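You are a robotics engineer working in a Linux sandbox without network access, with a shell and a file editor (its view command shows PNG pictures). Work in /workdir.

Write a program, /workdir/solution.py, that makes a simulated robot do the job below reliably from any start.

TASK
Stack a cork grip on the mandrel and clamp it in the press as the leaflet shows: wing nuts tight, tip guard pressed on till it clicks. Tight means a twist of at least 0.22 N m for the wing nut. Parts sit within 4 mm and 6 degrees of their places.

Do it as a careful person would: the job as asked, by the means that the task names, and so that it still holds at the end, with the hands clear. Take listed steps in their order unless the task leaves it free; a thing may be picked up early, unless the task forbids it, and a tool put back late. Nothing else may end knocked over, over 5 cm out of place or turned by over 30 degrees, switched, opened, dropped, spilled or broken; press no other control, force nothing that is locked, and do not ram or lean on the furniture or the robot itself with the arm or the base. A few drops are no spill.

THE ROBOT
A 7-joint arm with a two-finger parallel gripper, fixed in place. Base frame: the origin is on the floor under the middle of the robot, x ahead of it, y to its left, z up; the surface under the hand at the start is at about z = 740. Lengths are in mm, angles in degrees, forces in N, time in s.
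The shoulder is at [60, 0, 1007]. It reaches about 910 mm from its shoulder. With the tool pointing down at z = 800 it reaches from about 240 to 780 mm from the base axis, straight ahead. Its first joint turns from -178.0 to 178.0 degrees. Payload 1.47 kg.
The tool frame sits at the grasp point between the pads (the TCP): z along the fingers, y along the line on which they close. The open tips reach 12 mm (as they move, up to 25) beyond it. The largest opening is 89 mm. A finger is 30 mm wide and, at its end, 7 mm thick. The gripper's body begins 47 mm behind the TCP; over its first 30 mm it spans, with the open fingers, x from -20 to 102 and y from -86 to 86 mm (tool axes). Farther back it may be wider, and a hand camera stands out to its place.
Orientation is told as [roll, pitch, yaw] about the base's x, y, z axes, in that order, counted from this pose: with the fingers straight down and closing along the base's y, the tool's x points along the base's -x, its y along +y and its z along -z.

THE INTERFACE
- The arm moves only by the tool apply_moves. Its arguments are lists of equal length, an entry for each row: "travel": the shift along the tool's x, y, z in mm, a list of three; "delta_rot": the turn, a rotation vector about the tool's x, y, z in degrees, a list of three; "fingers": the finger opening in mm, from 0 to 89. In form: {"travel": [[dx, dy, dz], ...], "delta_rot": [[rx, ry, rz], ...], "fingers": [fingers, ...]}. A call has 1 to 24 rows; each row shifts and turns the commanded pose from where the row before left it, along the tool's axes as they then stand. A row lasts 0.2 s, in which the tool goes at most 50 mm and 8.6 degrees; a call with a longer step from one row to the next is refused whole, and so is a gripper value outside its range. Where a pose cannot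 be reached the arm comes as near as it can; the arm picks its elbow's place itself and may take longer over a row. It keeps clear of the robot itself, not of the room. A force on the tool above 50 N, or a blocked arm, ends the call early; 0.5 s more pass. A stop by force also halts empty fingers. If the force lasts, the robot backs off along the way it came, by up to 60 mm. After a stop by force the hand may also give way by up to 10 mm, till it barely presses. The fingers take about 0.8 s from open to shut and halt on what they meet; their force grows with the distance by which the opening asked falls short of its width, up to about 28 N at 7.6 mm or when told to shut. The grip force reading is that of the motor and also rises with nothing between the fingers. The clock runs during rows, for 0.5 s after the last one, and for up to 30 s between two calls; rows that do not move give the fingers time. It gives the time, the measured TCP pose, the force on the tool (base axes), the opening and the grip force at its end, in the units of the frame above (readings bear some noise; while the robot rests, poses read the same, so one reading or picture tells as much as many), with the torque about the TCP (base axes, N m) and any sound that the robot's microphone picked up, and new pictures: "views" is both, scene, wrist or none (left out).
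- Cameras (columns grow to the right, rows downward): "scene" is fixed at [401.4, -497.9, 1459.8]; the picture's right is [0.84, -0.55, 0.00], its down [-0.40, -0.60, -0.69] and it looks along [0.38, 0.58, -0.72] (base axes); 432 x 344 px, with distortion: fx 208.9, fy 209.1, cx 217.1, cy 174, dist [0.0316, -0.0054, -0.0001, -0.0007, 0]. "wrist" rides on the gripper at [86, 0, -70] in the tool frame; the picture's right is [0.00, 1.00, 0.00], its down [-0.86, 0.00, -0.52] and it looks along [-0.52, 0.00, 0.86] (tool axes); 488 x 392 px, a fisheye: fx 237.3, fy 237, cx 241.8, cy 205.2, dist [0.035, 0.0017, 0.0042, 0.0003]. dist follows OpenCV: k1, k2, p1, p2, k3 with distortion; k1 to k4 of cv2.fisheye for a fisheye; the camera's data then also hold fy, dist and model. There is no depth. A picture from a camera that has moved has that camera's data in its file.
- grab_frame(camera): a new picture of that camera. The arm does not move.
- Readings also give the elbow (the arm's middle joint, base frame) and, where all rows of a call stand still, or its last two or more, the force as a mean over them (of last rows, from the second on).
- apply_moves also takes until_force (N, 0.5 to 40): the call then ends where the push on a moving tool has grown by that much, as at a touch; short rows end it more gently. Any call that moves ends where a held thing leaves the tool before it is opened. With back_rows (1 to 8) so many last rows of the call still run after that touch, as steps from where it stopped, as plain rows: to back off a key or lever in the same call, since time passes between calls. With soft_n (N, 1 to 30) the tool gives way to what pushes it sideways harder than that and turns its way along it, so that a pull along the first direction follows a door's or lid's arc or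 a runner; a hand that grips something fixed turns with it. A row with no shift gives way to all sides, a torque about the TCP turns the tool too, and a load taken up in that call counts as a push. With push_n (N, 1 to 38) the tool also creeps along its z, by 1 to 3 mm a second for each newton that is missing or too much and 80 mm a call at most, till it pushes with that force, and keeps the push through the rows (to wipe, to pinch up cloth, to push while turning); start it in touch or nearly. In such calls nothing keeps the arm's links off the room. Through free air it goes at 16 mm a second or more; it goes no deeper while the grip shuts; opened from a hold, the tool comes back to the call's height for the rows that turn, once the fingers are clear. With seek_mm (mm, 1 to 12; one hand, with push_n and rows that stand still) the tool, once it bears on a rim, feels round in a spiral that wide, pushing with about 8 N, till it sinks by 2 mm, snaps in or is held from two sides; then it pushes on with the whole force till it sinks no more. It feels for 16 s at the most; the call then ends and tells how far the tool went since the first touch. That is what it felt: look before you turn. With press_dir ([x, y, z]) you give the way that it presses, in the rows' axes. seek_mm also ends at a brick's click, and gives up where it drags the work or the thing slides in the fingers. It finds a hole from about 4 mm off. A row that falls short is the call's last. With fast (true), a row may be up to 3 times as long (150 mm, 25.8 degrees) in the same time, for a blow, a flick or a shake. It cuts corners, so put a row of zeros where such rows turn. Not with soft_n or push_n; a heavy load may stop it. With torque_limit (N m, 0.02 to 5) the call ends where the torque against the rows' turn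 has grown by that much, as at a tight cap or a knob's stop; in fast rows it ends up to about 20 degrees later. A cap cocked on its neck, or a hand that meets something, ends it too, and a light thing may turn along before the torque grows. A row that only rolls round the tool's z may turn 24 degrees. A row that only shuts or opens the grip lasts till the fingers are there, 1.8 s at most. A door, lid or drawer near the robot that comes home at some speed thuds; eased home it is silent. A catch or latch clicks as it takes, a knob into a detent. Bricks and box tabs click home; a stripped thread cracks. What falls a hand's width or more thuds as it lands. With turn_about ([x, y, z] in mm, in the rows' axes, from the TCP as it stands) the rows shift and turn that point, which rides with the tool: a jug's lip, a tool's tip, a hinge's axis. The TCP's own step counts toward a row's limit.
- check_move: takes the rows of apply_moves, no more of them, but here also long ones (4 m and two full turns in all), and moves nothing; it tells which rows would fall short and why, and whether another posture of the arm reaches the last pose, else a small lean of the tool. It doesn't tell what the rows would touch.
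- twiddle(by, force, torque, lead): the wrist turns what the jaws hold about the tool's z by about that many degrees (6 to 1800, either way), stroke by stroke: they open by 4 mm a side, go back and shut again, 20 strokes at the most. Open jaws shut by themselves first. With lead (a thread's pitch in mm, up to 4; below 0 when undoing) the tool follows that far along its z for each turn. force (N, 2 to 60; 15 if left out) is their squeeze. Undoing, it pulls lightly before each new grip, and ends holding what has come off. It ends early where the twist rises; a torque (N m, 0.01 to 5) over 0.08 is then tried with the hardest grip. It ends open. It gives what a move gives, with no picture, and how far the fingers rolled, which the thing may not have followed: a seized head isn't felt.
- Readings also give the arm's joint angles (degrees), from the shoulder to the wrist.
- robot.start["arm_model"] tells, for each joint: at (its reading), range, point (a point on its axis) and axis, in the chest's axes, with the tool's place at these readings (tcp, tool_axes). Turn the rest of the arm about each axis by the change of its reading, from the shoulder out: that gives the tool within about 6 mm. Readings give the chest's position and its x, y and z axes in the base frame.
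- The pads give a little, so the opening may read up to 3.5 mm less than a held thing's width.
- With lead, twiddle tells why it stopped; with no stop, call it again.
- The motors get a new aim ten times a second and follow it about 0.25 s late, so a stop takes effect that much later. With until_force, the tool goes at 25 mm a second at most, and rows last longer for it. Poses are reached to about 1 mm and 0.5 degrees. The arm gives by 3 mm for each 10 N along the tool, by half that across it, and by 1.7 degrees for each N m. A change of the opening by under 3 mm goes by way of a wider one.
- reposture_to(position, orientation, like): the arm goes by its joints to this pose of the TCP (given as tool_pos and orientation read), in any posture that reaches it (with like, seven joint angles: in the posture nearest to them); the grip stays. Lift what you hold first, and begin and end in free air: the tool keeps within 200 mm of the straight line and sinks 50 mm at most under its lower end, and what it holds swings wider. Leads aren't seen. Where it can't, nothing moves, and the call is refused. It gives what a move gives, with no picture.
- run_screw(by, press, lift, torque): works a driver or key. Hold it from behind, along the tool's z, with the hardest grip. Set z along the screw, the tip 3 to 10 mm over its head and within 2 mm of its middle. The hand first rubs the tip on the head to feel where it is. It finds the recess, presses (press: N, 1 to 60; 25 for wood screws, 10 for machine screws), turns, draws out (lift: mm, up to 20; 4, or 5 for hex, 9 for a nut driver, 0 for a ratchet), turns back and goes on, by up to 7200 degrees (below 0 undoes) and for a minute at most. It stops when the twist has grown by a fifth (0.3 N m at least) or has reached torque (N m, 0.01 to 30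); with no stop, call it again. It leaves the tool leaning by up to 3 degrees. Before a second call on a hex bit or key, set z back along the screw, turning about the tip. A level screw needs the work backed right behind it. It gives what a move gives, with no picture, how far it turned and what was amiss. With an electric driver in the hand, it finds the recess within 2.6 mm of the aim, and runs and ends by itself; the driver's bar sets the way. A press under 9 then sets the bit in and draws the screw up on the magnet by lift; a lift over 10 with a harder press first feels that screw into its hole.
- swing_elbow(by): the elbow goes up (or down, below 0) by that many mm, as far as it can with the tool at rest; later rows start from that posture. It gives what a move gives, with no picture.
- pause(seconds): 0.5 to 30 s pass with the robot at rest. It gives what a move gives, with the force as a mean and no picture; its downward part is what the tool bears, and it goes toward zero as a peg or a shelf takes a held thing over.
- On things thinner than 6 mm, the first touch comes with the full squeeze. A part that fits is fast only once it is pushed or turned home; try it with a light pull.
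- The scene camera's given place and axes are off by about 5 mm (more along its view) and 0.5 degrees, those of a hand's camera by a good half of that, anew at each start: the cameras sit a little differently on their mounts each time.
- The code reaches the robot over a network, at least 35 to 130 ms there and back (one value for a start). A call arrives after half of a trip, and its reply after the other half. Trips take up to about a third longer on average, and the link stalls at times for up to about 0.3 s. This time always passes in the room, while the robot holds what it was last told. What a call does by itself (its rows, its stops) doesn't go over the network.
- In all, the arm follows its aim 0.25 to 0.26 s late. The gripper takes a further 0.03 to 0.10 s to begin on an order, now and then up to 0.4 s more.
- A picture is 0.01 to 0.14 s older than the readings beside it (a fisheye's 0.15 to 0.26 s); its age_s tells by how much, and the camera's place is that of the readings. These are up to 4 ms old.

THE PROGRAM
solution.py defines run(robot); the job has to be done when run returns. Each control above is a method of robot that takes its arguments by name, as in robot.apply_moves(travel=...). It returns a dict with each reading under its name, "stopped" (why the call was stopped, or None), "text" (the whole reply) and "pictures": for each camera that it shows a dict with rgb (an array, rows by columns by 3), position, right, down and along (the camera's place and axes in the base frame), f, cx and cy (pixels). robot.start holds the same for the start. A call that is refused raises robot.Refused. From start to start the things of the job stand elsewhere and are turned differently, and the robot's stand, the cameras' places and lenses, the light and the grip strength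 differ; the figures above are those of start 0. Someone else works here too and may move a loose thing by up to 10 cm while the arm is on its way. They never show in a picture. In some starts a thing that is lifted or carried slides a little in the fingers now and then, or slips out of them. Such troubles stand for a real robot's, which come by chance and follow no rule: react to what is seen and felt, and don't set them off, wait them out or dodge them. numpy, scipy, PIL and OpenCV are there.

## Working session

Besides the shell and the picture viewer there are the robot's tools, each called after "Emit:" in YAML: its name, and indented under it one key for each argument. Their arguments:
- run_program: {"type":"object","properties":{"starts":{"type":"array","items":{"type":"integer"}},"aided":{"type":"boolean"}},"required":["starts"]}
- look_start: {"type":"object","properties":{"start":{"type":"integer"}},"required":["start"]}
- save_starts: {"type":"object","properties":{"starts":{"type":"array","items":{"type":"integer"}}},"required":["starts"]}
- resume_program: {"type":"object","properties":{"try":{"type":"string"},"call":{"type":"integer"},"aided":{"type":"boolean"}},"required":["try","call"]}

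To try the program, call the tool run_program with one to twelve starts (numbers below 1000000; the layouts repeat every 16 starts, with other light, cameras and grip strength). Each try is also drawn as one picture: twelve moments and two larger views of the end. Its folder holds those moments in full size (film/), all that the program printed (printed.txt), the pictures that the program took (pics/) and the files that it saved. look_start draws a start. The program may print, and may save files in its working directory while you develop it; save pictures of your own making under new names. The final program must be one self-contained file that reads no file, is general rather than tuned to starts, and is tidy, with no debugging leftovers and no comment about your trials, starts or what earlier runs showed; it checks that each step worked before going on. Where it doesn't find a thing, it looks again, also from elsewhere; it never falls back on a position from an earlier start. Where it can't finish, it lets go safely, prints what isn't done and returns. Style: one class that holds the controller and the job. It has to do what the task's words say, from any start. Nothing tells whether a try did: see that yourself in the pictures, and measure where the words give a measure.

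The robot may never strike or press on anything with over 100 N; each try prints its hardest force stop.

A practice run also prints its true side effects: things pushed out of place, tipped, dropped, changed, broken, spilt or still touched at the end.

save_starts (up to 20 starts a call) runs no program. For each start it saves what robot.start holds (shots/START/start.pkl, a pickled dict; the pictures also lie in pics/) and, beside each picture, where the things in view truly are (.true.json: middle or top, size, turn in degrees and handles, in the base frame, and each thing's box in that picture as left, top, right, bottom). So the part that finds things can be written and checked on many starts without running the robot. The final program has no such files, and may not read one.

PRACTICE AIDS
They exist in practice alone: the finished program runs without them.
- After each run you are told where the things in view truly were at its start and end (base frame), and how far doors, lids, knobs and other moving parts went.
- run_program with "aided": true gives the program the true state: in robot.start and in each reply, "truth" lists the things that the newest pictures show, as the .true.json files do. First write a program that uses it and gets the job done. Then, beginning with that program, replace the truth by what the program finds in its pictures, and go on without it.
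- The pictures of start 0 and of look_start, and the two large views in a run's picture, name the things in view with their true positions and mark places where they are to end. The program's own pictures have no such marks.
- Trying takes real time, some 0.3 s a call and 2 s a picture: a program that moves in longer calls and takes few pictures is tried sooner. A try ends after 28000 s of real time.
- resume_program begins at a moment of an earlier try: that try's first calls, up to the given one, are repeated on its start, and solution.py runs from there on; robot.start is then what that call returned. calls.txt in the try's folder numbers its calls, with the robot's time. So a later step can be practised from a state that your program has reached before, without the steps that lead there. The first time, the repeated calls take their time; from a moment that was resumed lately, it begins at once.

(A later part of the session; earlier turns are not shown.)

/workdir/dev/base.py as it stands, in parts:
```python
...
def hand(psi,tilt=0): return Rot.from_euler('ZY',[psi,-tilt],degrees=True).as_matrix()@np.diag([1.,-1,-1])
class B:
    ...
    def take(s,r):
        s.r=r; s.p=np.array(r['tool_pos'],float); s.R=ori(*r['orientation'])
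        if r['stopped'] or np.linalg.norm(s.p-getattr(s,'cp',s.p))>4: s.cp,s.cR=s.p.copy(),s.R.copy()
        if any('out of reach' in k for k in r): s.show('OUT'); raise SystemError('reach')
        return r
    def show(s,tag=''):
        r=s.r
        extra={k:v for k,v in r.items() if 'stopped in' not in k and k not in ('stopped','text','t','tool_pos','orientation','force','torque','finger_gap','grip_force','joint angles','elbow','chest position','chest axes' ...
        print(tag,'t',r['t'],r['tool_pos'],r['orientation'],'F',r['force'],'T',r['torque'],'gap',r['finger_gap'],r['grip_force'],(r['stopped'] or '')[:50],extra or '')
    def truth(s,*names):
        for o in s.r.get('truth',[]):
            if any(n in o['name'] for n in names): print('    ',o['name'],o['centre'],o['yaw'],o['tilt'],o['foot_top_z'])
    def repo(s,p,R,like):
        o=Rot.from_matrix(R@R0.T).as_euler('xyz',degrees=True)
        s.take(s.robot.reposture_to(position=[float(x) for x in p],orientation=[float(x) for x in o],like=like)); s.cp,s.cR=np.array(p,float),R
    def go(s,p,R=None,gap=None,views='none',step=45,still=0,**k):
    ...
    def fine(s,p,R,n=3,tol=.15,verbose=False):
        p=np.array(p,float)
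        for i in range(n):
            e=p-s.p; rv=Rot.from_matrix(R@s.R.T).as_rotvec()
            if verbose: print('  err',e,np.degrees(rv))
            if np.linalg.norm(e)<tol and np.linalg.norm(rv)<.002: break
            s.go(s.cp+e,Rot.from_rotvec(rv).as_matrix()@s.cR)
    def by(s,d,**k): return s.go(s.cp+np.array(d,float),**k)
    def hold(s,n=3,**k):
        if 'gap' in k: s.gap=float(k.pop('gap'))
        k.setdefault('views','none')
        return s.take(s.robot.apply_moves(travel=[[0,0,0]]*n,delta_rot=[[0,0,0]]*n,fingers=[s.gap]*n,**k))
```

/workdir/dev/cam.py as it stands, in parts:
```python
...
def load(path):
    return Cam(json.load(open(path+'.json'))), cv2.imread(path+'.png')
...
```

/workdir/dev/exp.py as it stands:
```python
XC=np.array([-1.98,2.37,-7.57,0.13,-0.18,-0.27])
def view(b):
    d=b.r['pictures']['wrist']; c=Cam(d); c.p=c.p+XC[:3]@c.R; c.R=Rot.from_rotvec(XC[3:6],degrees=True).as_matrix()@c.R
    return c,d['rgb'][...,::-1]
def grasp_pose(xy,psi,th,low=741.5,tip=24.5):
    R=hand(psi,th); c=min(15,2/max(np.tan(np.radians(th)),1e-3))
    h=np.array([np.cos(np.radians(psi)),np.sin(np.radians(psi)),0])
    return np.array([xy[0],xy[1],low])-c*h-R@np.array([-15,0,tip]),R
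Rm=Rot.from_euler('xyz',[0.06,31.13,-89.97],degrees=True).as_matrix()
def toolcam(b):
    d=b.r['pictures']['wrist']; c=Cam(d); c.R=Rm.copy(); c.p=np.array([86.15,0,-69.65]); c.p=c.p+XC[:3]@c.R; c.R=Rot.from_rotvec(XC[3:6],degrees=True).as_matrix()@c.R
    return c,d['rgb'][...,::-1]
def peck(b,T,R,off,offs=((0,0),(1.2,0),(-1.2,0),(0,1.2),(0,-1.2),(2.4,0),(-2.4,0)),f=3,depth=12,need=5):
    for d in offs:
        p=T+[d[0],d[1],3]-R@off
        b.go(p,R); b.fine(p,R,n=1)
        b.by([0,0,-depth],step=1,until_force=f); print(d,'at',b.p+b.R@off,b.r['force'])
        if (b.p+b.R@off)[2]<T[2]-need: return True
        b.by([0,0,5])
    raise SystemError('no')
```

Emit:
resume_program:
  try: "runs/018_start0"
  call: 419
  aided: true

```text
start 0: the program ran to its end; ended at 702 s after 22 calls; force stops 0; side effects: grip nut is still touched; picture: runs/019_start0/film.png
truly, at the start (base frame, mm): steel mandrel middle [731.0, 198.0, 851.0], turned 90.0 degrees; black cork ring middle [664.0, 267.0, 746.0], turned -89.0 degrees; red cork ring middle [643.0, -374.0, 746.0], turned -79.0 degrees; plain cork ring middle [766.0, 159.0, 746.0], turned 92.0 degrees; plain cork ring middle [497.0, 28.0, 746.0], turned -106.0 degrees; long cork ring middle [689.0, 83.0, 753.0], turned 4.0 degrees; green cork ring middle [721.0, -28.0, 746.0], turned 134.0 degrees; long cork ring middle [444.0, -3.0, 753.0], turned -173.0 degrees; plain cork ring middle [606.0, 233.0, 746.0], turned -105.0 degrees; red cork ring middle [418.0, -94.0, 746.0], turned -139.0 degrees; black cork ring middle [676.0, 349.0, 746.0], turned 50.0 degrees; press bar middle [521.0, -184.0, 747.0], turned 12.0 degrees; wing nut middle [508.0, 160.0, 750.0], turned 52.0 degrees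; wing nut middle [730.0, -289.0, 750.0], turned 12.0 degrees; tip guard middle [306.0, -232.0, 749.0], turned 137.0 degrees
truly, at the end (base frame, mm): steel mandrel middle [600.0, 30.0, 849.0], turned 90.0 degrees; black cork ring middle [600.0, 30.0, 771.0], turned -53.0 degrees; red cork ring middle [600.0, 30.0, 898.0], turned -43.0 degrees; plain cork ring middle [600.0, 30.0, 885.0], turned 137.0 degrees; plain cork ring middle [600.0, 30.0, 797.0], turned -4.0 degrees; long cork ring middle [600.0, 30.0, 866.0], turned 12.0 degrees; green cork ring middle [600.0, 30.0, 847.0], turned 44.0 degrees; long cork ring middle [600.0, 30.0, 828.0], turned -166.0 degrees; plain cork ring middle [600.0, 30.0, 809.0], turned -106.0 degrees; red cork ring middle [600.0, 30.0, 784.0], turned -83.0 degrees; black cork ring middle [600.0, 30.0, 911.0], turned 20.0 degrees; press bar middle [600.0, 31.0, 924.0], turned -89.0 degrees; wing nut middle [600.0, 90.0, 941.0], turned 22.0 degrees; wing nut middle [600.0, -30.0, 943.0], turned -158.0 degrees; tip guard middle [306.0, -232.0, 749.0], turned 137.0 degrees
n2 t 670.1 [599.8, -29.8, 967.8] [0.1, -0.2, 20.0] F [-1.5, -0.4, 2.2] T [0.0, -0.02, 0.0] gap 3.2 24.7  
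     press bar [600.0, 30.0, 924.0] -90.0 0 [916.0, 931.0]
     wing nut [600.0, 90.0, 943.0] -161.0 0 [933.0, 953.0]
     wing nut [600.0, -30.0, 943.0] -160.0 0 [933.0, 953.0]
  real 8
n1 t 682.3 [599.6, 89.9, 966.5] [0.2, 0.2, 18.7] F [-4.8, -0.5, 0.1] T [0.06, -0.12, 0.01] gap 3.2 24.7  
     press bar [600.0, 30.0, 924.0] -90.0 0 [916.0, 931.0]
     wing nut [600.0, 90.0, 942.0] 19.0 0 [932.0, 952.0]
     wing nut [600.0, -30.0, 943.0] -160.0 0 [933.0, 953.0]
  real 21
n1 t 689.5 [600.4, 89.7, 967.8] [-0.3, -0.1, 138.8] F [0.2, 1.6, 0.8] T [0.01, 0.01, 0.0] gap 3.3 25.0  
     press bar [600.0, 30.0, 924.0] -90.0 0 [916.0, 931.0]
     wing nut [600.0, 90.0, 942.0] -41.0 0 [932.0, 952.0]
     wing nut [600.0, -30.0, 943.0] -160.0 0 [933.0, 953.0]
  real 31
n1 t 690.9 [600.1, 89.5, 967.5] [0.1, -0.1, 79.2] F [-2.1, -0.8, 1.6] T [0.03, 0.01, 0.06] gap 3.3 25.3  
     press bar [600.0, 30.0, 924.0] -90.0 0 [916.0, 931.0]
     wing nut [600.0, 90.0, 942.0] -101.0 0 [932.0, 952.0]
     wing nut [600.0, -30.0, 943.0] -160.0 0 [933.0, 953.0]
  real 34
n1 t 692.2 [599.3, 90.1, 967.2] [0.2, 0.0, 19.1] F [-3.9, -0.9, 0.3] T [0.0, -0.03, 0.01] gap 3.3 25.1  
     press bar [600.0, 30.0, 924.0] -90.0 0 [916.0, 931.0]
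     wing nut [600.0, 90.0, 942.0] -161.0 0 [932.0, 952.0]
     wing nut [600.0, -30.0, 943.0] -160.0 0 [933.0, 953.0]
  real 37
n1 t 699.0 [599.7, 90.2, 967.1] [-0.4, -0.2, 138.9] F [2.1, 2.4, 0.4] T [0.04, 0.01, 0.05] gap 3.1 25.0  
     press bar [600.0, 30.0, 924.0] -90.0 0 [916.0, 931.0]
     wing nut [600.0, 90.0, 942.0] 139.0 0 [932.0, 952.0]
     wing nut [600.0, -30.0, 943.0] -160.0 0 [933.0, 953.0]
  real 44
n1 t 700.4 [599.9, 90.4, 966.9] [-0.2, -0.3, 79.1] F [2.1, 3.1, 3.0] T [-0.03, 0.02, 0.06] gap 3.1 24.9  
     press bar [600.0, 30.0, 924.0] -90.0 0 [916.0, 931.0]
     wing nut [600.0, 90.0, 941.0] 79.0 0 [931.0, 951.0]
     wing nut [600.0, -30.0, 943.0] -160.0 0 [933.0, 953.0]
  real 47
n1 t 701.7 [600.0, 90.3, 966.8] [0.0, -0.3, 20.0] F [3.0, 2.2, 1.6] T [0.0, 0.06, 0.71] gap 4.1 25.9  
     press bar [600.0, 31.0, 924.0] -89.0 1 [916.0, 933.0]
     wing nut [600.0, 90.0, 941.0] 22.0 0 [931.0, 951.0]
     wing nut [600.0, -30.0, 943.0] -158.0 0 [933.0, 953.0]
  real 53
```

```bash
cd /workdir; cat runs/019_start0/printed.txt | cut -c1-200 | head -34; tail -1 runs/019_start0/calls.txt
```

```text
n2 t 670.1 [599.8, -29.8, 967.8] [0.1, -0.2, 20.0] F [-1.5, -0.4, 2.2] T [0.0, -0.02, 0.0] gap 3.2 24.7  
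     press bar [600.0, 30.0, 924.0] -90.0 0 [916.0, 931.0]
     wing nut [600.0, 90.0, 943.0] -161.0 0 [933.0, 953.0]
     wing nut [600.0, -30.0, 943.0] -160.0 0 [933.0, 953.0]
  real 8
n1 t 682.3 [599.6, 89.9, 966.5] [0.2, 0.2, 18.7] F [-4.8, -0.5, 0.1] T [0.06, -0.12, 0.01] gap 3.2 24.7  
     press bar [600.0, 30.0, 924.0] -90.0 0 [916.0, 931.0]
     wing nut [600.0, 90.0, 942.0] 19.0 0 [932.0, 952.0]
     wing nut [600.0, -30.0, 943.0] -160.0 0 [933.0, 953.0]
  real 21
n1 t 689.5 [600.4, 89.7, 967.8] [-0.3, -0.1, 138.8] F [0.2, 1.6, 0.8] T [0.01, 0.01, 0.0] gap 3.3 25.0  
     press bar [600.0, 30.0, 924.0] -90.0 0 [916.0, 931.0]
     wing nut [600.0, 90.0, 942.0] -41.0 0 [932.0, 952.0]
     wing nut [600.0, -30.0, 943.0] -160.0 0 [933.0, 953.0]
  real 31
n1 t 690.9 [600.1, 89.5, 967.5] [0.1, -0.1, 79.2] F [-2.1, -0.8, 1.6] T [0.03, 0.01, 0.06] gap 3.3 25.3  
     press bar [600.0, 30.0, 924.0] -90.0 0 [916.0, 931.0]
     wing nut [600.0, 90.0, 942.0] -101.0 0 [932.0, 952.0]
     wing nut [600.0, -30.0, 943.0] -160.0 0 [933.0, 953.0]
  real 34
n1 t 692.2 [599.3, 90.1, 967.2] [0.2, 0.0, 19.1] F [-3.9, -0.9, 0.3] T [0.0, -0.03, 0.01] gap 3.3 25.1  
     press bar [600.0, 30.0, 924.0] -90.0 0 [916.0, 931.0]
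     wing nut [600.0, 90.0, 942.0] -161.0 0 [932.0, 952.0]
     wing nut [600.0, -30.0, 943.0] -160.0 0 [933.0, 953.0]
  real 37
n1 t 699.0 [599.7, 90.2, 967.1] [-0.4, -0.2, 138.9] F [2.1, 2.4, 0.4] T [0.04, 0.01, 0.05] gap 3.1 25.0  
     press bar [600.0, 30.0, 924.0] -90.0 0 [916.0, 931.0]
     wing nut [600.0, 90.0, 942.0] 139.0 0 [932.0, 952.0]
     wing nut [600.0, -30.0, 943.0] -160.0 0 [933.0, 953.0]
  real 44
n1 t 700.4 [599.9, 90.4, 966.9] [-0.2, -0.3, 79.1] F [2.1, 3.1, 3.0] T [-0.03, 0.02, 0.06] gap 3.1 24.9  
     press bar [600.0, 30.0, 924.0] -90.0 0 [916.0, 931.0]
     wing nut [600.0, 90.0, 941.0] 79.0 0 [931.0, 951.0]
     wing nut [600.0, -30.0, 943.0] -160.0 0 [933.0, 953.0]
441 701.7 s apply_moves
```

```bash
cd /workdir; cat > /tmp/r.py <<'EOF'
def roll(b,deg,limit=None,step=12,views='none'):
    n=int(np.ceil(abs(deg)/step)); k={'torque_limit':limit} if limit else {}
    b.take(b.robot.apply_moves(travel=[[0,0,0]]*n,delta_rot=[[0,0,deg/n]]*n,fingers=[b.gap]*n,views=views,**k))
    b.cp,b.cR=b.p.copy(),b.R.copy()
def run(robot):
    t0=time.time()
    b=B(robot,0.)
    def log(tag): b.show(tag); b.truth('nut','bar','mandrel'); print('  real',round(time.time()-t0))
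    b.hold(2,views='wrist'); log('held')
    b.hold(1,gap=46); b.by([0,0,20],views='wrist'); log('open')
    R=hand(22); p=np.array([600.3,-29.9,968]); b.go(p+[0,0,20],R,views='wrist'); log('over'); b.go(p,R); b.hold(1,gap=0,views='wrist'); log('closed')
    for k in range(10):
        roll(b,4,step=2,views='wrist'); log('n2')
        if abs(b.r['torque'][2])>.4 or time.time()-t0>300: break
    b.hold(1,gap=46); b.by([0,0,20],views='wrist'); log('open')
    b.hold(10,views='wrist'); log('wait')
EOF
cat dev/cam.py dev/base.py dev/exp.py dev/fit0.py /tmp/r.py > solution.py
```

```text
(no output)
```

Emit:
resume_program:
  try: "runs/019_start0"
  call: 441
  aided: true

```text
start 0: the program crashed; ended at 707 s after 4 calls; force stops 0; side effects: none; picture: runs/020_start0/film.png
truly, at the start (base frame, mm): steel mandrel middle [731.0, 198.0, 851.0], turned 90.0 degrees; black cork ring middle [664.0, 267.0, 746.0], turned -89.0 degrees; red cork ring middle [643.0, -374.0, 746.0], turned -79.0 degrees; plain cork ring middle [766.0, 159.0, 746.0], turned 92.0 degrees; plain cork ring middle [497.0, 28.0, 746.0], turned -106.0 degrees; long cork ring middle [689.0, 83.0, 753.0], turned 4.0 degrees; green cork ring middle [721.0, -28.0, 746.0], turned 134.0 degrees; long cork ring middle [444.0, -3.0, 753.0], turned -173.0 degrees; plain cork ring middle [606.0, 233.0, 746.0], turned -105.0 degrees; red cork ring middle [418.0, -94.0, 746.0], turned -139.0 degrees; black cork ring middle [676.0, 349.0, 746.0], turned 50.0 degrees; press bar middle [521.0, -184.0, 747.0], turned 12.0 degrees; wing nut middle [508.0, 160.0, 750.0], turned 52.0 degrees; wing nut middle [730.0, -289.0, 750.0], turned 12.0 degrees; tip guard middle [306.0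, -232.0, 749.0], turned 137.0 degrees
truly, at the end (base frame, mm): steel mandrel middle [600.0, 30.0, 849.0], turned 90.0 degrees; black cork ring middle [600.0, 30.0, 771.0], turned -53.0 degrees; red cork ring middle [600.0, 30.0, 898.0], turned -43.0 degrees; plain cork ring middle [600.0, 30.0, 885.0], turned 137.0 degrees; plain cork ring middle [600.0, 30.0, 797.0], turned -4.0 degrees; long cork ring middle [600.0, 30.0, 866.0], turned 12.0 degrees; green cork ring middle [600.0, 30.0, 847.0], turned 44.0 degrees; long cork ring middle [600.0, 30.0, 828.0], turned -166.0 degrees; plain cork ring middle [600.0, 30.0, 809.0], turned -106.0 degrees; red cork ring middle [600.0, 30.0, 784.0], turned -83.0 degrees; press bar middle [600.0, 31.0, 924.0], turned -89.0 degrees; wing nut middle [600.0, 90.0, 941.0], turned 25.0 degrees; wing nut middle [600.0, -30.0, 943.0], turned -155.0 degrees; tip guard middle [306.0, -232.0, 749.0], turned 137.0 degrees; cork grip leaflet middle [869.0, -254.0, 873.0], turned -91.0 degrees
held t 702.7 [600.0, 90.2, 966.9] [0.0, -0.3, 19.9] F [1.5, 1.6, 1.3] T [0.0, 0.0, 0.66] gap 3.7 25.5  {'mean force': [1.75, 1.92, 1.82]}
     steel mandrel [600.0, 30.0, 849.0] 90.0 0 [743.0, 955.0]
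     press bar [600.0, 31.0, 924.0] -89.0 1 [916.0, 933.0]
     wing nut [600.0, 90.0, 941.0] 22.0 0 [931.0, 951.0]
     wing nut [600.0, -30.0, 943.0] -158.0 0 [933.0, 953.0]
  real 6
open t 704.6 [599.2, 89.2, 986.3] [-0.1, 0.2, 19.3] F [-0.7, 0.2, 0.5] T [0.04, -0.02, -0.02] gap 46.1 0.1  
     steel mandrel [600.0, 30.0, 849.0] 90.0 0 [743.0, 955.0]
     press bar [600.0, 31.0, 924.0] -89.0 1 [916.0, 933.0]
     wing nut [600.0, 90.0, 941.0] 25.0 0 [931.0, 951.0]
     wing nut [600.0, -30.0, 943.0] -155.0 0 [933.0, 953.0]
  real 17
OUT t 706.9 [599.1, 55.0, 987.4] [-0.1, 0.1, -32.4] F [0.2, -0.3, -0.2] T [0.0, 0.0, 0.03] gap 46.1 0.2  {'out of reach, approached as far as the arm can': 'row 8 (row 8: joint 7 at its end (1 is at the shoulder); short by 5.0 mm and 8.0 degrees)'}
Traceback (most recent call last):
  File "solution.py", line 154, in run
    R=hand(22); p=np.array([600.3,-29.9,968]); b.go(p+[0,0,20],R,views='wrist'); log('over'); b.go(p,R); b.hold(1,gap=0,views='wrist'); log('closed')
                                               ~~~~^^^^^^^^^^^^^^^^^^^^^^^^^^^^
  File "solution.py", line 73, in go
    s.take(s.robot.apply_moves(travel=tr[:24],delta_rot=ro[:24],fingers=[s.gap]*len(tr[:24]),views=views if last else 'none',**k))
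    ~~~~~~^^^^^^^^^^^^^^^^^^^^^^^^^^^^^^^^^^^^^^^^^^^^^^^^^^^^^^^^^^^^^^^^^^^^^^^^^^^^^^^^^^^^^^^^^^^^^^^^^^^^^^^^^^^^^^^^^^^^^^^^
  File "solution.py", line 49, in take
    if any('out of reach' in k for k in r): s.show('OUT'); raise SystemError('reach')
                                                           ^^^^^^^^^^^^^^^^^^^^^^^^^^
SystemError: reach
```

```bash
cd /workdir; cat runs/020_start0/printed.txt | cut -c1-200 | head -34; tail -1 runs/020_start0/calls.txt
```

```text
held t 702.7 [600.0, 90.2, 966.9] [0.0, -0.3, 19.9] F [1.5, 1.6, 1.3] T [0.0, 0.0, 0.66] gap 3.7 25.5  {'mean force': [1.75, 1.92, 1.82]}
     steel mandrel [600.0, 30.0, 849.0] 90.0 0 [743.0, 955.0]
     press bar [600.0, 31.0, 924.0] -89.0 1 [916.0, 933.0]
     wing nut [600.0, 90.0, 941.0] 22.0 0 [931.0, 951.0]
     wing nut [600.0, -30.0, 943.0] -158.0 0 [933.0, 953.0]
  real 6
open t 704.6 [599.2, 89.2, 986.3] [-0.1, 0.2, 19.3] F [-0.7, 0.2, 0.5] T [0.04, -0.02, -0.02] gap 46.1 0.1  
     steel mandrel [600.0, 30.0, 849.0] 90.0 0 [743.0, 955.0]
     press bar [600.0, 31.0, 924.0] -89.0 1 [916.0, 933.0]
     wing nut [600.0, 90.0, 941.0] 25.0 0 [931.0, 951.0]
     wing nut [600.0, -30.0, 943.0] -155.0 0 [933.0, 953.0]
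  real 17
OUT t 706.9 [599.1, 55.0, 987.4] [-0.1, 0.1, -32.4] F [0.2, -0.3, -0.2] T [0.0, 0.0, 0.03] gap 46.1 0.2  {'out of reach, approached as far as the arm can': 'row 8 (row 8: joint 7 at its end (1 is at t
Traceback (most recent call last):
  File "solution.py", line 154, in run
    R=hand(22); p=np.array([600.3,-29.9,968]); b.go(p+[0,0,20],R,views='wrist'); log('over'); b.go(p,R); b.hold(1,gap=0,views='wrist'); log('closed')
                                               ~~~~^^^^^^^^^^^^^^^^^^^^^^^^^^^^
  File "solution.py", line 73, in go
    s.take(s.robot.apply_moves(travel=tr[:24],delta_rot=ro[:24],fingers=[s.gap]*len(tr[:24]),views=views if last else 'none',**k))
    ~~~~~~^^^^^^^^^^^^^^^^^^^^^^^^^^^^^^^^^^^^^^^^^^^^^^^^^^^^^^^^^^^^^^^^^^^^^^^^^^^^^^^^^^^^^^^^^^^^^^^^^^^^^^^^^^^^^^^^^^^^^^^^
  File "solution.py", line 49, in take
    if any('out of reach' in k for k in r): s.show('OUT'); raise SystemError('reach')
                                                           ^^^^^^^^^^^^^^^^^^^^^^^^^^
SystemError: reach
445 706.9 s apply_moves
```

```bash
cd /workdir; cat > /tmp/r.py <<'EOF'
def roll(b,deg,limit=None,step=12,views='none'):
    n=int(np.ceil(abs(deg)/step)); k={'torque_limit':limit} if limit else {}
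    b.take(b.robot.apply_moves(travel=[[0,0,0]]*n,delta_rot=[[0,0,deg/n]]*n,fingers=[b.gap]*n,views=views,**k))
    b.cp,b.cR=b.p.copy(),b.R.copy()
def run(robot):
    t0=time.time()
    b=B(robot,0.)
    def yaws(): return [(o['centre'][1],o['yaw']) for o in b.r['truth'] if 'nut' in o['name']]
    def log(tag): print(tag,b.r['t'],b.r['orientation'][2],b.r['torque'],b.r['finger_gap'],yaws(),b.r.get('heard',''),'real',round(time.time()-t0))
    b.hold(1,gap=46); b.by([0,0,20],views='wrist'); log('open')
    roll(b,-180,step=22.5,views='wrist'); log('back')
    for k in range(4): b.hold(10,views='wrist'); log('wait')
    y=[a for p,a in yaws() if p<0][0]
    R=hand(y%180); p=np.array([600.3,-29.9,968]); b.go(p+[0,0,20],R,views='wrist'); log('over'); b.go(p,R); b.hold(1,gap=0,views='wrist'); log('closed')
    for k in range(14):
        roll(b,4,step=2,views='wrist'); log('n2')
        if abs(b.r['torque'][2])>.45 or time.time()-t0>400: break
    b.hold(1,gap=46); b.by([0,0,20],views='wrist'); log('open')
    for k in range(3): b.hold(10,views='wrist'); log('wait')
EOF
cat dev/cam.py dev/base.py dev/exp.py dev/fit0.py /tmp/r.py > solution.py
```

```text
(no output)
```

Emit:
resume_program:
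  try: "runs/019_start0"
  call: 441
  aided: true

```text
start 0: the program ran to its end; ended at 744 s after 29 calls; force stops 0; side effects: none; picture: runs/021_start0/film.png
truly, at the start (base frame, mm): steel mandrel middle [731.0, 198.0, 851.0], turned 90.0 degrees; black cork ring middle [664.0, 267.0, 746.0], turned -89.0 degrees; red cork ring middle [643.0, -374.0, 746.0], turned -79.0 degrees; plain cork ring middle [766.0, 159.0, 746.0], turned 92.0 degrees; plain cork ring middle [497.0, 28.0, 746.0], turned -106.0 degrees; long cork ring middle [689.0, 83.0, 753.0], turned 4.0 degrees; green cork ring middle [721.0, -28.0, 746.0], turned 134.0 degrees; long cork ring middle [444.0, -3.0, 753.0], turned -173.0 degrees; plain cork ring middle [606.0, 233.0, 746.0], turned -105.0 degrees; red cork ring middle [418.0, -94.0, 746.0], turned -139.0 degrees; black cork ring middle [676.0, 349.0, 746.0], turned 50.0 degrees; press bar middle [521.0, -184.0, 747.0], turned 12.0 degrees; wing nut middle [508.0, 160.0, 750.0], turned 52.0 degrees; wing nut middle [730.0, -289.0, 750.0], turned 12.0 degrees; tip guard middle [306.0, -232.0, 749.0], turned 137.0 degrees
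truly, at the end (base frame, mm): steel mandrel middle [600.0, 30.0, 849.0], turned 90.0 degrees; black cork ring middle [600.0, 30.0, 771.0], turned -53.0 degrees; red cork ring middle [600.0, 30.0, 898.0], turned -43.0 degrees; plain cork ring middle [600.0, 30.0, 885.0], turned 137.0 degrees; plain cork ring middle [600.0, 30.0, 797.0], turned -4.0 degrees; long cork ring middle [600.0, 30.0, 866.0], turned 11.0 degrees; green cork ring middle [600.0, 30.0, 847.0], turned 43.0 degrees; long cork ring middle [600.0, 30.0, 828.0], turned -167.0 degrees; plain cork ring middle [600.0, 30.0, 809.0], turned -107.0 degrees; red cork ring middle [600.0, 30.0, 784.0], turned -83.0 degrees; press bar middle [600.0, 31.0, 924.0], turned -90.0 degrees; wing nut middle [600.0, 90.0, 941.0], turned 27.0 degrees; wing nut middle [600.0, -30.0, 943.0], turned 150.0 degrees; tip guard middle [306.0, -232.0, 749.0], turned 137.0 degrees; cork grip leaflet middle [869.0, -254.0, 873.0], turned -91.0 degrees
open 703.8 19.0 [0.01, 0.0, 0.02] 46.1 [(90.0, 25.0), (-30.0, -155.0)]  real 18
back 706.1 -160.8 [0.01, -0.02, 0.0] 46.1 [(90.0, 26.0), (-30.0, -155.0)]  real 30
wait 708.8 -160.9 [-0.02, 0.03, 0.01] 46.1 [(90.0, 26.0), (-30.0, -155.0)]  real 34
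wait 711.4 -160.9 [0.03, -0.01, -0.01] 46.1 [(90.0, 26.0), (-30.0, -155.0)]  real 37
wait 713.9 -160.9 [0.0, 0.02, -0.03] 46.1 [(90.0, 26.0), (-30.0, -155.0)]  real 41
wait 716.5 -160.9 [0.0, 0.01, 0.0] 46.1 [(90.0, 26.0), (-30.0, -155.0)]  real 44
over 717.8 -155.1 [-0.03, -0.04, 0.02] 46.1 [(90.0, 26.0), (-30.0, -155.0)]  real 48
closed 719.9 -155.1 [0.02, -0.01, 0.03] 3.3 [(90.0, 26.0), (-30.0, -155.0)]  real 56
n2 720.9 -158.6 [0.01, 0.04, 0.13] 3.3 [(90.0, 26.0), (-30.0, -158.0)]  real 66
n2 721.9 -162.7 [0.06, 0.0, 0.2] 3.3 [(90.0, 26.0), (-30.0, -162.0)]  real 75
n2 722.8 -166.6 [0.02, 0.01, 0.16] 3.3 [(90.0, 26.0), (-30.0, -166.0)]  real 84
n2 723.8 -170.5 [0.01, 0.03, 0.23] 3.3 [(90.0, 26.0), (-30.0, -170.0)]  real 92
n2 724.8 -174.7 [-0.01, -0.05, 0.29] 3.6 [(90.0, 26.0), (-30.0, -174.0)]  real 100
n2 725.7 -178.6 [-0.02, -0.01, 0.27] 3.6 [(90.0, 26.0), (-30.0, -178.0)]  real 109
n2 726.7 177.5 [-0.01, 0.05, 0.27] 3.6 [(90.0, 26.0), (-30.0, 178.0)]  real 117
n2 727.7 173.3 [-0.05, -0.01, 0.3] 3.6 [(90.0, 26.0), (-30.0, 174.0)]  real 125
n2 728.6 169.4 [-0.01, 0.02, 0.28] 3.6 [(90.0, 27.0), (-30.0, 170.0)]  real 133
n2 729.6 165.6 [-0.01, 0.01, 0.32] 3.6 [(90.0, 27.0), (-30.0, 166.0)]  real 141
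n2 730.5 161.5 [0.01, 0.0, 0.34] 3.6 [(90.0, 27.0), (-30.0, 162.0)]  real 148
n2 731.5 157.3 [0.0, 0.02, 0.29] 3.6 [(90.0, 27.0), (-30.0, 158.0)]  real 156
n2 732.5 153.6 [-0.04, -0.12, 0.37] 3.6 [(90.0, 27.0), (-30.0, 154.0)]  real 163
n2 733.4 149.4 [-0.02, -0.02, 0.36] 3.6 [(90.0, 27.0), (-30.0, 150.0)]  real 172
open 735.7 149.1 [-0.03, 0.02, -0.01] 45.9 [(90.0, 27.0), (-30.0, 150.0)]  real 182
wait 738.4 149.2 [0.01, 0.03, 0.04] 45.9 [(90.0, 27.0), (-30.0, 150.0)]  real 185
wait 741.0 149.2 [-0.01, -0.01, 0.0] 45.9 [(90.0, 27.0), (-30.0, 150.0)]  real 189
wait 743.5 149.2 [0.01, 0.0, 0.01] 45.9 [(90.0, 27.0), (-30.0, 150.0)]  real 192
```

```bash
cd /workdir; tail -1 runs/021_start0/calls.txt; cat > /tmp/r.py <<'EOF'
def roll(b,deg,limit=None,step=12,views='none'):
    n=int(np.ceil(abs(deg)/step)); k={'torque_limit':limit} if limit else {}
    b.take(b.robot.apply_moves(travel=[[0,0,0]]*n,delta_rot=[[0,0,deg/n]]*n,fingers=[b.gap]*n,views=views,**k))
    b.cp,b.cR=b.p.copy(),b.R.copy()
def run(robot):
    t0=time.time()
    b=B(robot,46.)
    def yaws(): return [(o['centre'][1],o['yaw']) for o in b.r['truth'] if 'nut' in o['name']]
    def log(tag): print(tag,b.r['t'],b.r['orientation'][2],b.r['torque'],b.r['finger_gap'],yaws(),b.r.get('heard',''),'real',round(time.time()-t0))
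    R=hand(27); p=np.array([600.3,89.9,967]); b.go(p+[0,0,20],R,views='wrist'); log('over'); b.go(p,R); b.hold(1,gap=0,views='wrist'); log('closed')
    for k in range(8):
        roll(b,3,step=1.5,views='wrist'); log('n1')
        if abs(b.r['torque'][2])>.7: break
    b.hold(1,gap=46); b.by([0,0,25],views='wrist'); log('open')
    g,R=grasp_pose((306.3,-232.3),-37,0,746)
    b.go([450,-100,995],R); b.go(g+[0,0,150],R,gap=32); b.go(g+[0,0,80],R,views='wrist',still=2); b.truth('guard');  b.go(g+[0,0,40],R,views='wrist',still=2)
    b.go(g,R,until_force=6); b.fine(g,R,n=1)
    b.hold(1,gap=0); b.show('closed'); off=b.R.T@(np.array([306.3,-232.3,740])-b.p); off[1]=0; print(off)
    b.by([0,0,35],views='wrist',still=2); b.truth('guard'); b.go(g+[0,0,230],R); R=hand(0)
    T=np.array([600.3,29.9,955])
    b.go(T+[0,0,25]-R@off,R,views='wrist',still=2); b.show(); b.truth('guard','mandrel')
    p=T+[0,0,3]-R@off; b.go(p,R); b.fine(p,R,n=1)
    for k in range(16):
        b.by([0,0,-1.5],step=1,views='wrist'); b.show('push'); b.truth('guard')
        if 'heard' in b.r or b.r['force'][2]>30: break
    print(time.time()-t0)
EOF
cat dev/cam.py dev/base.py dev/exp.py dev/fit0.py /tmp/r.py > solution.py
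```

```text
470 743.5 s apply_moves
```

Emit:
resume_program:
  try: "runs/021_start0"
  call: 470
  aided: true

```text
start 0: the program ran to its end; ended at 786 s after 36 calls; force stops 0; side effects: grip guard is still touched; picture: runs/022_start0/film.png
truly, at the start (base frame, mm): steel mandrel middle [731.0, 198.0, 851.0], turned 90.0 degrees; black cork ring middle [664.0, 267.0, 746.0], turned -89.0 degrees; red cork ring middle [643.0, -374.0, 746.0], turned -79.0 degrees; plain cork ring middle [766.0, 159.0, 746.0], turned 92.0 degrees; plain cork ring middle [497.0, 28.0, 746.0], turned -106.0 degrees; long cork ring middle [689.0, 83.0, 753.0], turned 4.0 degrees; green cork ring middle [721.0, -28.0, 746.0], turned 134.0 degrees; long cork ring middle [444.0, -3.0, 753.0], turned -173.0 degrees; plain cork ring middle [606.0, 233.0, 746.0], turned -105.0 degrees; red cork ring middle [418.0, -94.0, 746.0], turned -139.0 degrees; black cork ring middle [676.0, 349.0, 746.0], turned 50.0 degrees; press bar middle [521.0, -184.0, 747.0], turned 12.0 degrees; wing nut middle [508.0, 160.0, 750.0], turned 52.0 degrees; wing nut middle [730.0, -289.0, 750.0], turned 12.0 degrees; tip guard middle [306.0, -232.0, 749.0], turned 137.0 degrees
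truly, at the end (base frame, mm): steel mandrel middle [600.0, 30.0, 849.0], turned 92.0 degrees; black cork ring middle [600.0, 30.0, 771.0], turned -53.0 degrees; red cork ring middle [600.0, 30.0, 898.0], turned -43.0 degrees; plain cork ring middle [600.0, 30.0, 885.0], turned 137.0 degrees; plain cork ring middle [600.0, 30.0, 797.0], turned -4.0 degrees; long cork ring middle [600.0, 30.0, 866.0], turned 11.0 degrees; green cork ring middle [600.0, 30.0, 847.0], turned 43.0 degrees; long cork ring middle [600.0, 30.0, 828.0], turned -167.0 degrees; plain cork ring middle [600.0, 30.0, 809.0], turned -106.0 degrees; red cork ring middle [600.0, 30.0, 784.0], turned -83.0 degrees; black cork ring middle [600.0, 30.0, 911.0], turned 20.0 degrees; press bar middle [600.0, 31.0, 924.0], turned -90.0 degrees; wing nut middle [600.0, 90.0, 941.0], turned 22.0 degrees; wing nut middle [600.0, -30.0, 943.0], turned 153.0 degrees; tip guard middle [600.0, 31.0, 952.0], turned 169.0 degrees; cork grip leaflet middle [869.0, -254.0, 873.0], turned -91.0 degrees
0.01, -0.03, -0.01] gap 15.6 28.1  
     tip guard [600.0, 30.0, 966.0] 169.0 0 [957.0, 976.0]
push t 773.3 [600.9, 29.6, 986.4] [-0.1, -0.2, 180.0] F [0.1, -0.2, -0.4] T [-0.02, -0.01, -0.01] gap 15.6 27.4  
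     tip guard [601.0, 30.0, 965.0] 169.0 0 [956.0, 974.0]
push t 774.2 [600.1, 29.0, 984.7] [-0.1, -0.2, -180.0] F [0.2, 0.1, 0.4] T [0.05, -0.01, -0.01] gap 15.6 27.7  
     tip guard [600.0, 29.0, 963.0] 169.0 0 [954.0, 973.0]
push t 775.2 [600.3, 29.9, 983.9] [-0.1, -0.2, -180.0] F [-0.3, 0.4, 1.0] T [0.03, 0.03, -0.01] gap 15.6 27.6  
     tip guard [600.0, 30.0, 963.0] 169.0 0 [953.0, 972.0]
push t 776.1 [600.0, 30.3, 982.1] [0.1, 0.0, -180.0] F [0.0, 0.8, 0.2] T [0.05, 0.02, 0.01] gap 15.6 27.5  
     tip guard [600.0, 30.0, 961.0] 169.0 0 [952.0, 970.0]
push t 777.1 [600.3, 30.3, 981.3] [0.1, 0.1, -180.0] F [-0.2, 0.0, -0.2] T [0.03, 0.05, -0.01] gap 15.6 27.5  
     tip guard [600.0, 30.0, 960.0] 169.0 0 [951.0, 969.0]
push t 778.1 [600.4, 30.4, 978.9] [0.0, -0.1, -179.9] F [-2.6, 0.9, -0.3] T [0.06, 0.03, 0.0] gap 15.6 27.1  
     tip guard [600.0, 30.0, 958.0] 169.0 0 [948.0, 967.0]
push t 779.0 [600.2, 30.2, 978.2] [0.1, 0.0, -180.0] F [-1.0, 0.6, -0.1] T [0.02, 0.0, 0.0] gap 15.6 27.6  
     tip guard [600.0, 30.0, 957.0] 169.0 0 [948.0, 966.0]
push t 780.0 [600.4, 30.2, 976.2] [0.1, 0.0, -180.0] F [-0.8, 1.3, 0.7] T [0.01, 0.06, 0.02] gap 15.6 28.3  
     tip guard [600.0, 30.0, 955.0] 169.0 0 [946.0, 964.0]
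push t 781.0 [600.5, 30.2, 975.1] [0.1, 0.0, -180.0] F [-1.1, -0.1, 0.3] T [0.02, 0.03, -0.02] gap 15.6 28.0  
     tip guard [600.0, 30.0, 954.0] 169.0 0 [945.0, 963.0]
push t 781.9 [600.6, 30.0, 974.6] [0.0, 0.0, -179.9] F [-2.9, 1.2, 3.6] T [0.05, 0.08, 0.02] gap 15.6 27.8  
     tip guard [600.0, 30.0, 953.0] 169.0 0 [944.0, 963.0]
push t 782.9 [600.7, 30.2, 974.6] [0.1, 0.1, -180.0] F [-1.4, 1.9, 4.7] T [0.01, 0.05, 0.04] gap 15.6 28.2  
     tip guard [600.0, 30.0, 953.0] 169.0 0 [944.0, 963.0]
push t 783.8 [600.9, 30.5, 974.4] [0.1, 0.2, -180.0] F [-2.6, 0.7, 6.1] T [0.05, 0.05, -0.01] gap 15.6 27.7  
     tip guard [601.0, 30.0, 953.0] 169.0 0 [944.0, 963.0]
push t 784.8 [600.9, 30.5, 974.3] [0.0, 0.3, -179.9] F [-1.7, 0.8, 8.6] T [0.05, 0.03, -0.03] gap 15.6 28.1  
     tip guard [601.0, 30.0, 953.0] 169.0 0 [944.0, 963.0]
push t 785.8 [600.5, 30.4, 973.9] [0.0, 0.3, -179.9] F [-4.1, 1.9, 10.0] T [0.02, 0.03, 0.03] gap 15.6 28.2  {'heard': 'snap'}
     tip guard [600.0, 30.0, 953.0] 169.0 0 [943.0, 962.0]
158.80345010757446
```

```bash
cd /workdir; cat runs/022_start0/printed.txt | cut -c1-200 | head -34; tail -1 runs/022_start0/calls.txt
```

```text
over 745.7 -153.0 [-0.03, -0.02, 0.01] 45.7 [(90.0, 27.0), (-30.0, 150.0)]  real 4
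closed 747.9 -153.1 [0.04, 0.02, 0.06] 3.3 [(90.0, 27.0), (-30.0, 151.0)]  real 10
n1 748.9 -155.4 [0.01, 0.04, 0.49] 3.6 [(90.0, 26.0), (-30.0, 151.0)]  real 17
n1 749.8 -158.1 [0.06, -0.05, 0.53] 4.0 [(90.0, 23.0), (-30.0, 151.0)]  real 22
n1 750.8 -161.1 [0.08, -0.03, 0.67] 4.4 [(90.0, 21.0), (-30.0, 151.0)]  real 30
n1 751.8 -163.9 [0.05, -0.08, 0.75] 5.3 [(90.0, 20.0), (-30.0, 151.0)]  real 37
open 753.7 -165.5 [-0.01, -0.01, 0.02] 46.0 [(90.0, 21.0), (-30.0, 153.0)]  real 41
     tip guard [306.0, -232.0, 749.0] 137.0 0 [740.0, 758.0]
closed t 764.1 [306.1, -232.2, 770.5] [0.1, -0.1, 143.4] F [0.9, -1.0, -0.1] T [0.01, -0.02, 0.02] gap 16.1 27.7  {'mean force': [0.13, 0.24, 0.12]}
[ 0.27  0.   30.5 ]
     tip guard [305.0, -233.0, 784.0] 137.0 0 [774.0, 793.0]
 t 769.7 [601.0, 30.6, 1011.7] [-0.1, -0.2, -180.0] F [0.8, 0.6, 0.0] T [0.03, -0.04, 0.01] gap 15.6 27.9  {'mean force': [0.68, 0.15, 0.5]}
     steel mandrel [600.0, 30.0, 849.0] 90.0 0 [743.0, 955.0]
     tip guard [601.0, 31.0, 990.0] 169.0 0 [981.0, 1000.0]
push t 772.3 [600.0, 30.3, 987.4] [-0.1, -0.2, 180.0] F [-0.5, 0.8, 0.6] T [-0.01, -0.03, -0.01] gap 15.6 28.1  
     tip guard [600.0, 30.0, 966.0] 169.0 0 [957.0, 976.0]
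push t 773.3 [600.9, 29.6, 986.4] [-0.1, -0.2, 180.0] F [0.1, -0.2, -0.4] T [-0.02, -0.01, -0.01] gap 15.6 27.4  
     tip guard [601.0, 30.0, 965.0] 169.0 0 [956.0, 974.0]
push t 774.2 [600.1, 29.0, 984.7] [-0.1, -0.2, -180.0] F [0.2, 0.1, 0.4] T [0.05, -0.01, -0.01] gap 15.6 27.7  
     tip guard [600.0, 29.0, 963.0] 169.0 0 [954.0, 973.0]
push t 775.2 [600.3, 29.9, 983.9] [-0.1, -0.2, -180.0] F [-0.3, 0.4, 1.0] T [0.03, 0.03, -0.01] gap 15.6 27.6  
     tip guard [600.0, 30.0, 963.0] 169.0 0 [953.0, 972.0]
push t 776.1 [600.0, 30.3, 982.1] [0.1, 0.0, -180.0] F [0.0, 0.8, 0.2] T [0.05, 0.02, 0.01] gap 15.6 27.5  
     tip guard [600.0, 30.0, 961.0] 169.0 0 [952.0, 970.0]
push t 777.1 [600.3, 30.3, 981.3] [0.1, 0.1, -180.0] F [-0.2, 0.0, -0.2] T [0.03, 0.05, -0.01] gap 15.6 27.5  
     tip guard [600.0, 30.0, 960.0] 169.0 0 [951.0, 969.0]
push t 778.1 [600.4, 30.4, 978.9] [0.0, -0.1, -179.9] F [-2.6, 0.9, -0.3] T [0.06, 0.03, 0.0] gap 15.6 27.1  
     tip guard [600.0, 30.0, 958.0] 169.0 0 [948.0, 967.0]
push t 779.0 [600.2, 30.2, 978.2] [0.1, 0.0, -180.0] F [-1.0, 0.6, -0.1] T [0.02, 0.0, 0.0] gap 15.6 27.6  
     tip guard [600.0, 30.0, 957.0] 169.0 0 [948.0, 966.0]
push t 780.0 [600.4, 30.2, 976.2] [0.1, 0.0, -180.0] F [-0.8, 1.3, 0.7] T [0.01, 0.06, 0.02] gap 15.6 28.3  
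     tip guard [600.0, 30.0, 955.0] 169.0 0 [946.0, 964.0]
push t 781.0 [600.5, 30.2, 975.1] [0.1, 0.0, -180.0] F [-1.1, -0.1, 0.3] T [0.02, 0.03, -0.02] gap 15.6 28.0  
     tip guard [600.0, 30.0, 954.0] 169.0 0 [945.0, 963.0]
506 785.8 s apply_moves
```

```bash
cd /workdir; python - <<'EOF'
import pickle,json,glob,numpy as np
np.set_printoptions(precision=1,suppress=True)
s=pickle.load(open('shots/0/start.pkl','rb'))
m=s['arm_model']; print(m if not isinstance(m,dict) else {k:v for k,v in m.items()})
print({k:v for k,v in s['pictures']['wrist'].items() if k!='rgb'})
for i in range(16):
    T={}
    for f in glob.glob(f'shots/{i}/pics/*.true.json'):
        d=json.load(open(f)); d=d if isinstance(d,list) else d.get('things',d)
        for o in d: T[(o['name'],tuple(o['centre']))]=o
    out=[]
    for (n,c),o in T.items():
        r=np.hypot(c[0]-60,c[1]); az=np.degrees(np.arctan2(c[1],c[0]-60))
        if r>735 and 'leaflet' not in n: out.append(f"{n.split()[0]}{'' if 'ring' in n else n.split()[1]}({c[0]:.0f},{c[1]:.0f}) r{r:.0f}"+(f" d{(o['yaw']-az+90)%180-90:.0f}" if 'nut' in n or 'bar' in n else ''))
    print(i,len(T),'; '.join(out))
print(sorted({n for n,c in T}))
EOF
sed -n 1,12p runs/009_start0/printed.txt | cut -c1-150
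```

```text
{'at': [46.7, -21.77, -6.83, 112.14, -2.52, 89.48, -139.64], 'range': [[-175.0, 175.0], [-116.0, 118.0], [-175.0, 175.0], [-3.0, 181.0], [-175.0, 175.0], [-95.0, 178.0], [-175.0, 175.0]], 'point': [[60.0, 0.0, 0.0], [60.0, 0.0, 0.0], [-14.5, -79.1, 272.1], [23.2, -48.1, 291.4], [286.9, 171.6, 365.8], [286.9, 171.6, 365.8], [344.8, 220.9, 268.8]], 'axis': [[0.0, 0.0, 1.0], [-0.7278, 0.6858, 0.0], [-0.2543, -0.2699, 0.9287], [-0.6469, 0.7613, 0.0441], [0.7617, 0.6478, -0.0089], [-0.6479, 0.7618, 0.0], [0.0, 0.0001, -1.0]], 'slides': [False, False, False, False, False, False, False], 'tcp': [344.8, 220.9, 119.0], 'tool_axes': [[-1.0, -0.0004, 0.0], [-0.0004, 1.0, 0.0001], [0.0, 0.0001, -1.0]]}
{'position': array([ 258.7,  220.3, 1195.6]), 'right': array([-0.,  1., -0.]), 'down': array([0.9, 0. , 0.5]), 'along': array([ 0.5,  0. , -0.9]), 'f': 237.3, 'cx': 241.8, 'cy': 205.2, 'fy': 237.0, 'dist': array([0., 0., 0., 0.]), 'model': 'fisheye', 'age_s': 0.161}
0 15 
1 15 long(868,154) r823; green(819,-23) r759
2 15 long(628,471) r738; black(804,4) r744
3 14 steelmandrel(781,148) r736; black(844,255) r824; pressbar(683,-405) r743 d-60
4 15 plain(705,390) r754; long(829,320) r833
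5 14 green(799,-84) r744; black(788,151) r743
6 15 
7 15 green(791,163) r749
8 15 plain(764,309) r769; wingnut(861,36) r802 d23
9 15 red(736,-362) r767; black(806,-23) r746
10 15 black(806,-77) r750; plain(804,260) r788
11 15 plain(751,299) r753; black(798,180) r760
12 15 steelmandrel(781,148) r736; red(782,-250) r764; long(873,235) r846; pressbar(809,-86) r754 d-84
13 15 long(774,194) r740; wingnut(885,66) r828 d-70
14 15 plain(882,170) r839; black(833,33) r774; pressbar(818,-176) r778 d15
15 15 black(821,-82) r765; plain(807,264) r792
['black cork ring', 'green cork ring', 'long cork ring', 'plain cork ring', 'press bar', 'red cork ring', 'steel mandrel', 'tip guard', 'wing nut']
moved (399.3, -46.6)
moved (393.3, -31.6)
closed t 172.0 [394.0, -31.6, 766.2] [0.0, 0.1, 120.1] F [0.7, 0.3, 0.1] T [-0.03, 0.01, 0.03] gap 30.6 28.1  {'mean force': [0.03, -0.1, -0.22]}
[-0.4  0.  26.2]
tip [600.62  29.4  955.  ]
(0, 0) ring [600.6   28.89 959.6 ]
(1.2, 0) ring [601.67  29.16 957.9 ]
(-1.2, 0) ring [600.49  29.76 958.2 ]
   down t 191.4 [600.7, 29.6, 924.9] [0.1, 0.4, 179.8] F [0.7, -0.6, 0.2] T [0.01, -0.02, 0.02] gap 30.6 27.7  
    ring [600.49  29.56 898.7 ]
open t 192.4 [600.6, 29.7, 924.7] [0.1, 0.4, 179.8] F [-0.3, 0.8, 0.5] T [0.02, -0.01, 0.05] gap 42.2 0.2  {'mean force': [0.25, 0.19, 0.02]}
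closed t 202.3 [497.2, 26.2, 766.2] [-0.2, 0.0, 89.8] F [-0.1, 1.0, 1.1] T [0.01, 0.03, -0.01] gap 30.8 27.7  {'mean force': [-0.01, 0.09, -0.04]}
```

```bash
cd /workdir; cat > /tmp/r.py <<'EOF'
def run(robot):
    t0=time.time()
    b=B(robot,89.)
    L=[]
    def snap(p,psi,th):
        b.go(p,hand(psi,th),views='wrist',still=2); b.show(); L.append({k:v for k,v in b.r.items() if k!='text'})
    b.repo([450,0,1100],hand(0),[0,-10,0,100,0,90,0])
    def polar(r,a,z): return [r*np.cos(np.radians(a)),r*np.sin(np.radians(a)),z]
    for r,a,th in [(430,0,15),(430,-38,15),(690,-28,24),(720,0,26),(690,28,24),(430,38,15)]:
        snap(polar(r,a,1030),a,th)
    snap([560,130,1000],100,10); snap([600,0,1000],0,0); snap([560,-130,1000],-100,10)
    pickle.dump(L,open('views.pkl','wb'))
    print(time.time()-t0)
EOF
cat dev/cam.py dev/base.py /tmp/r.py > solution.py
```

```text
(no output)
```

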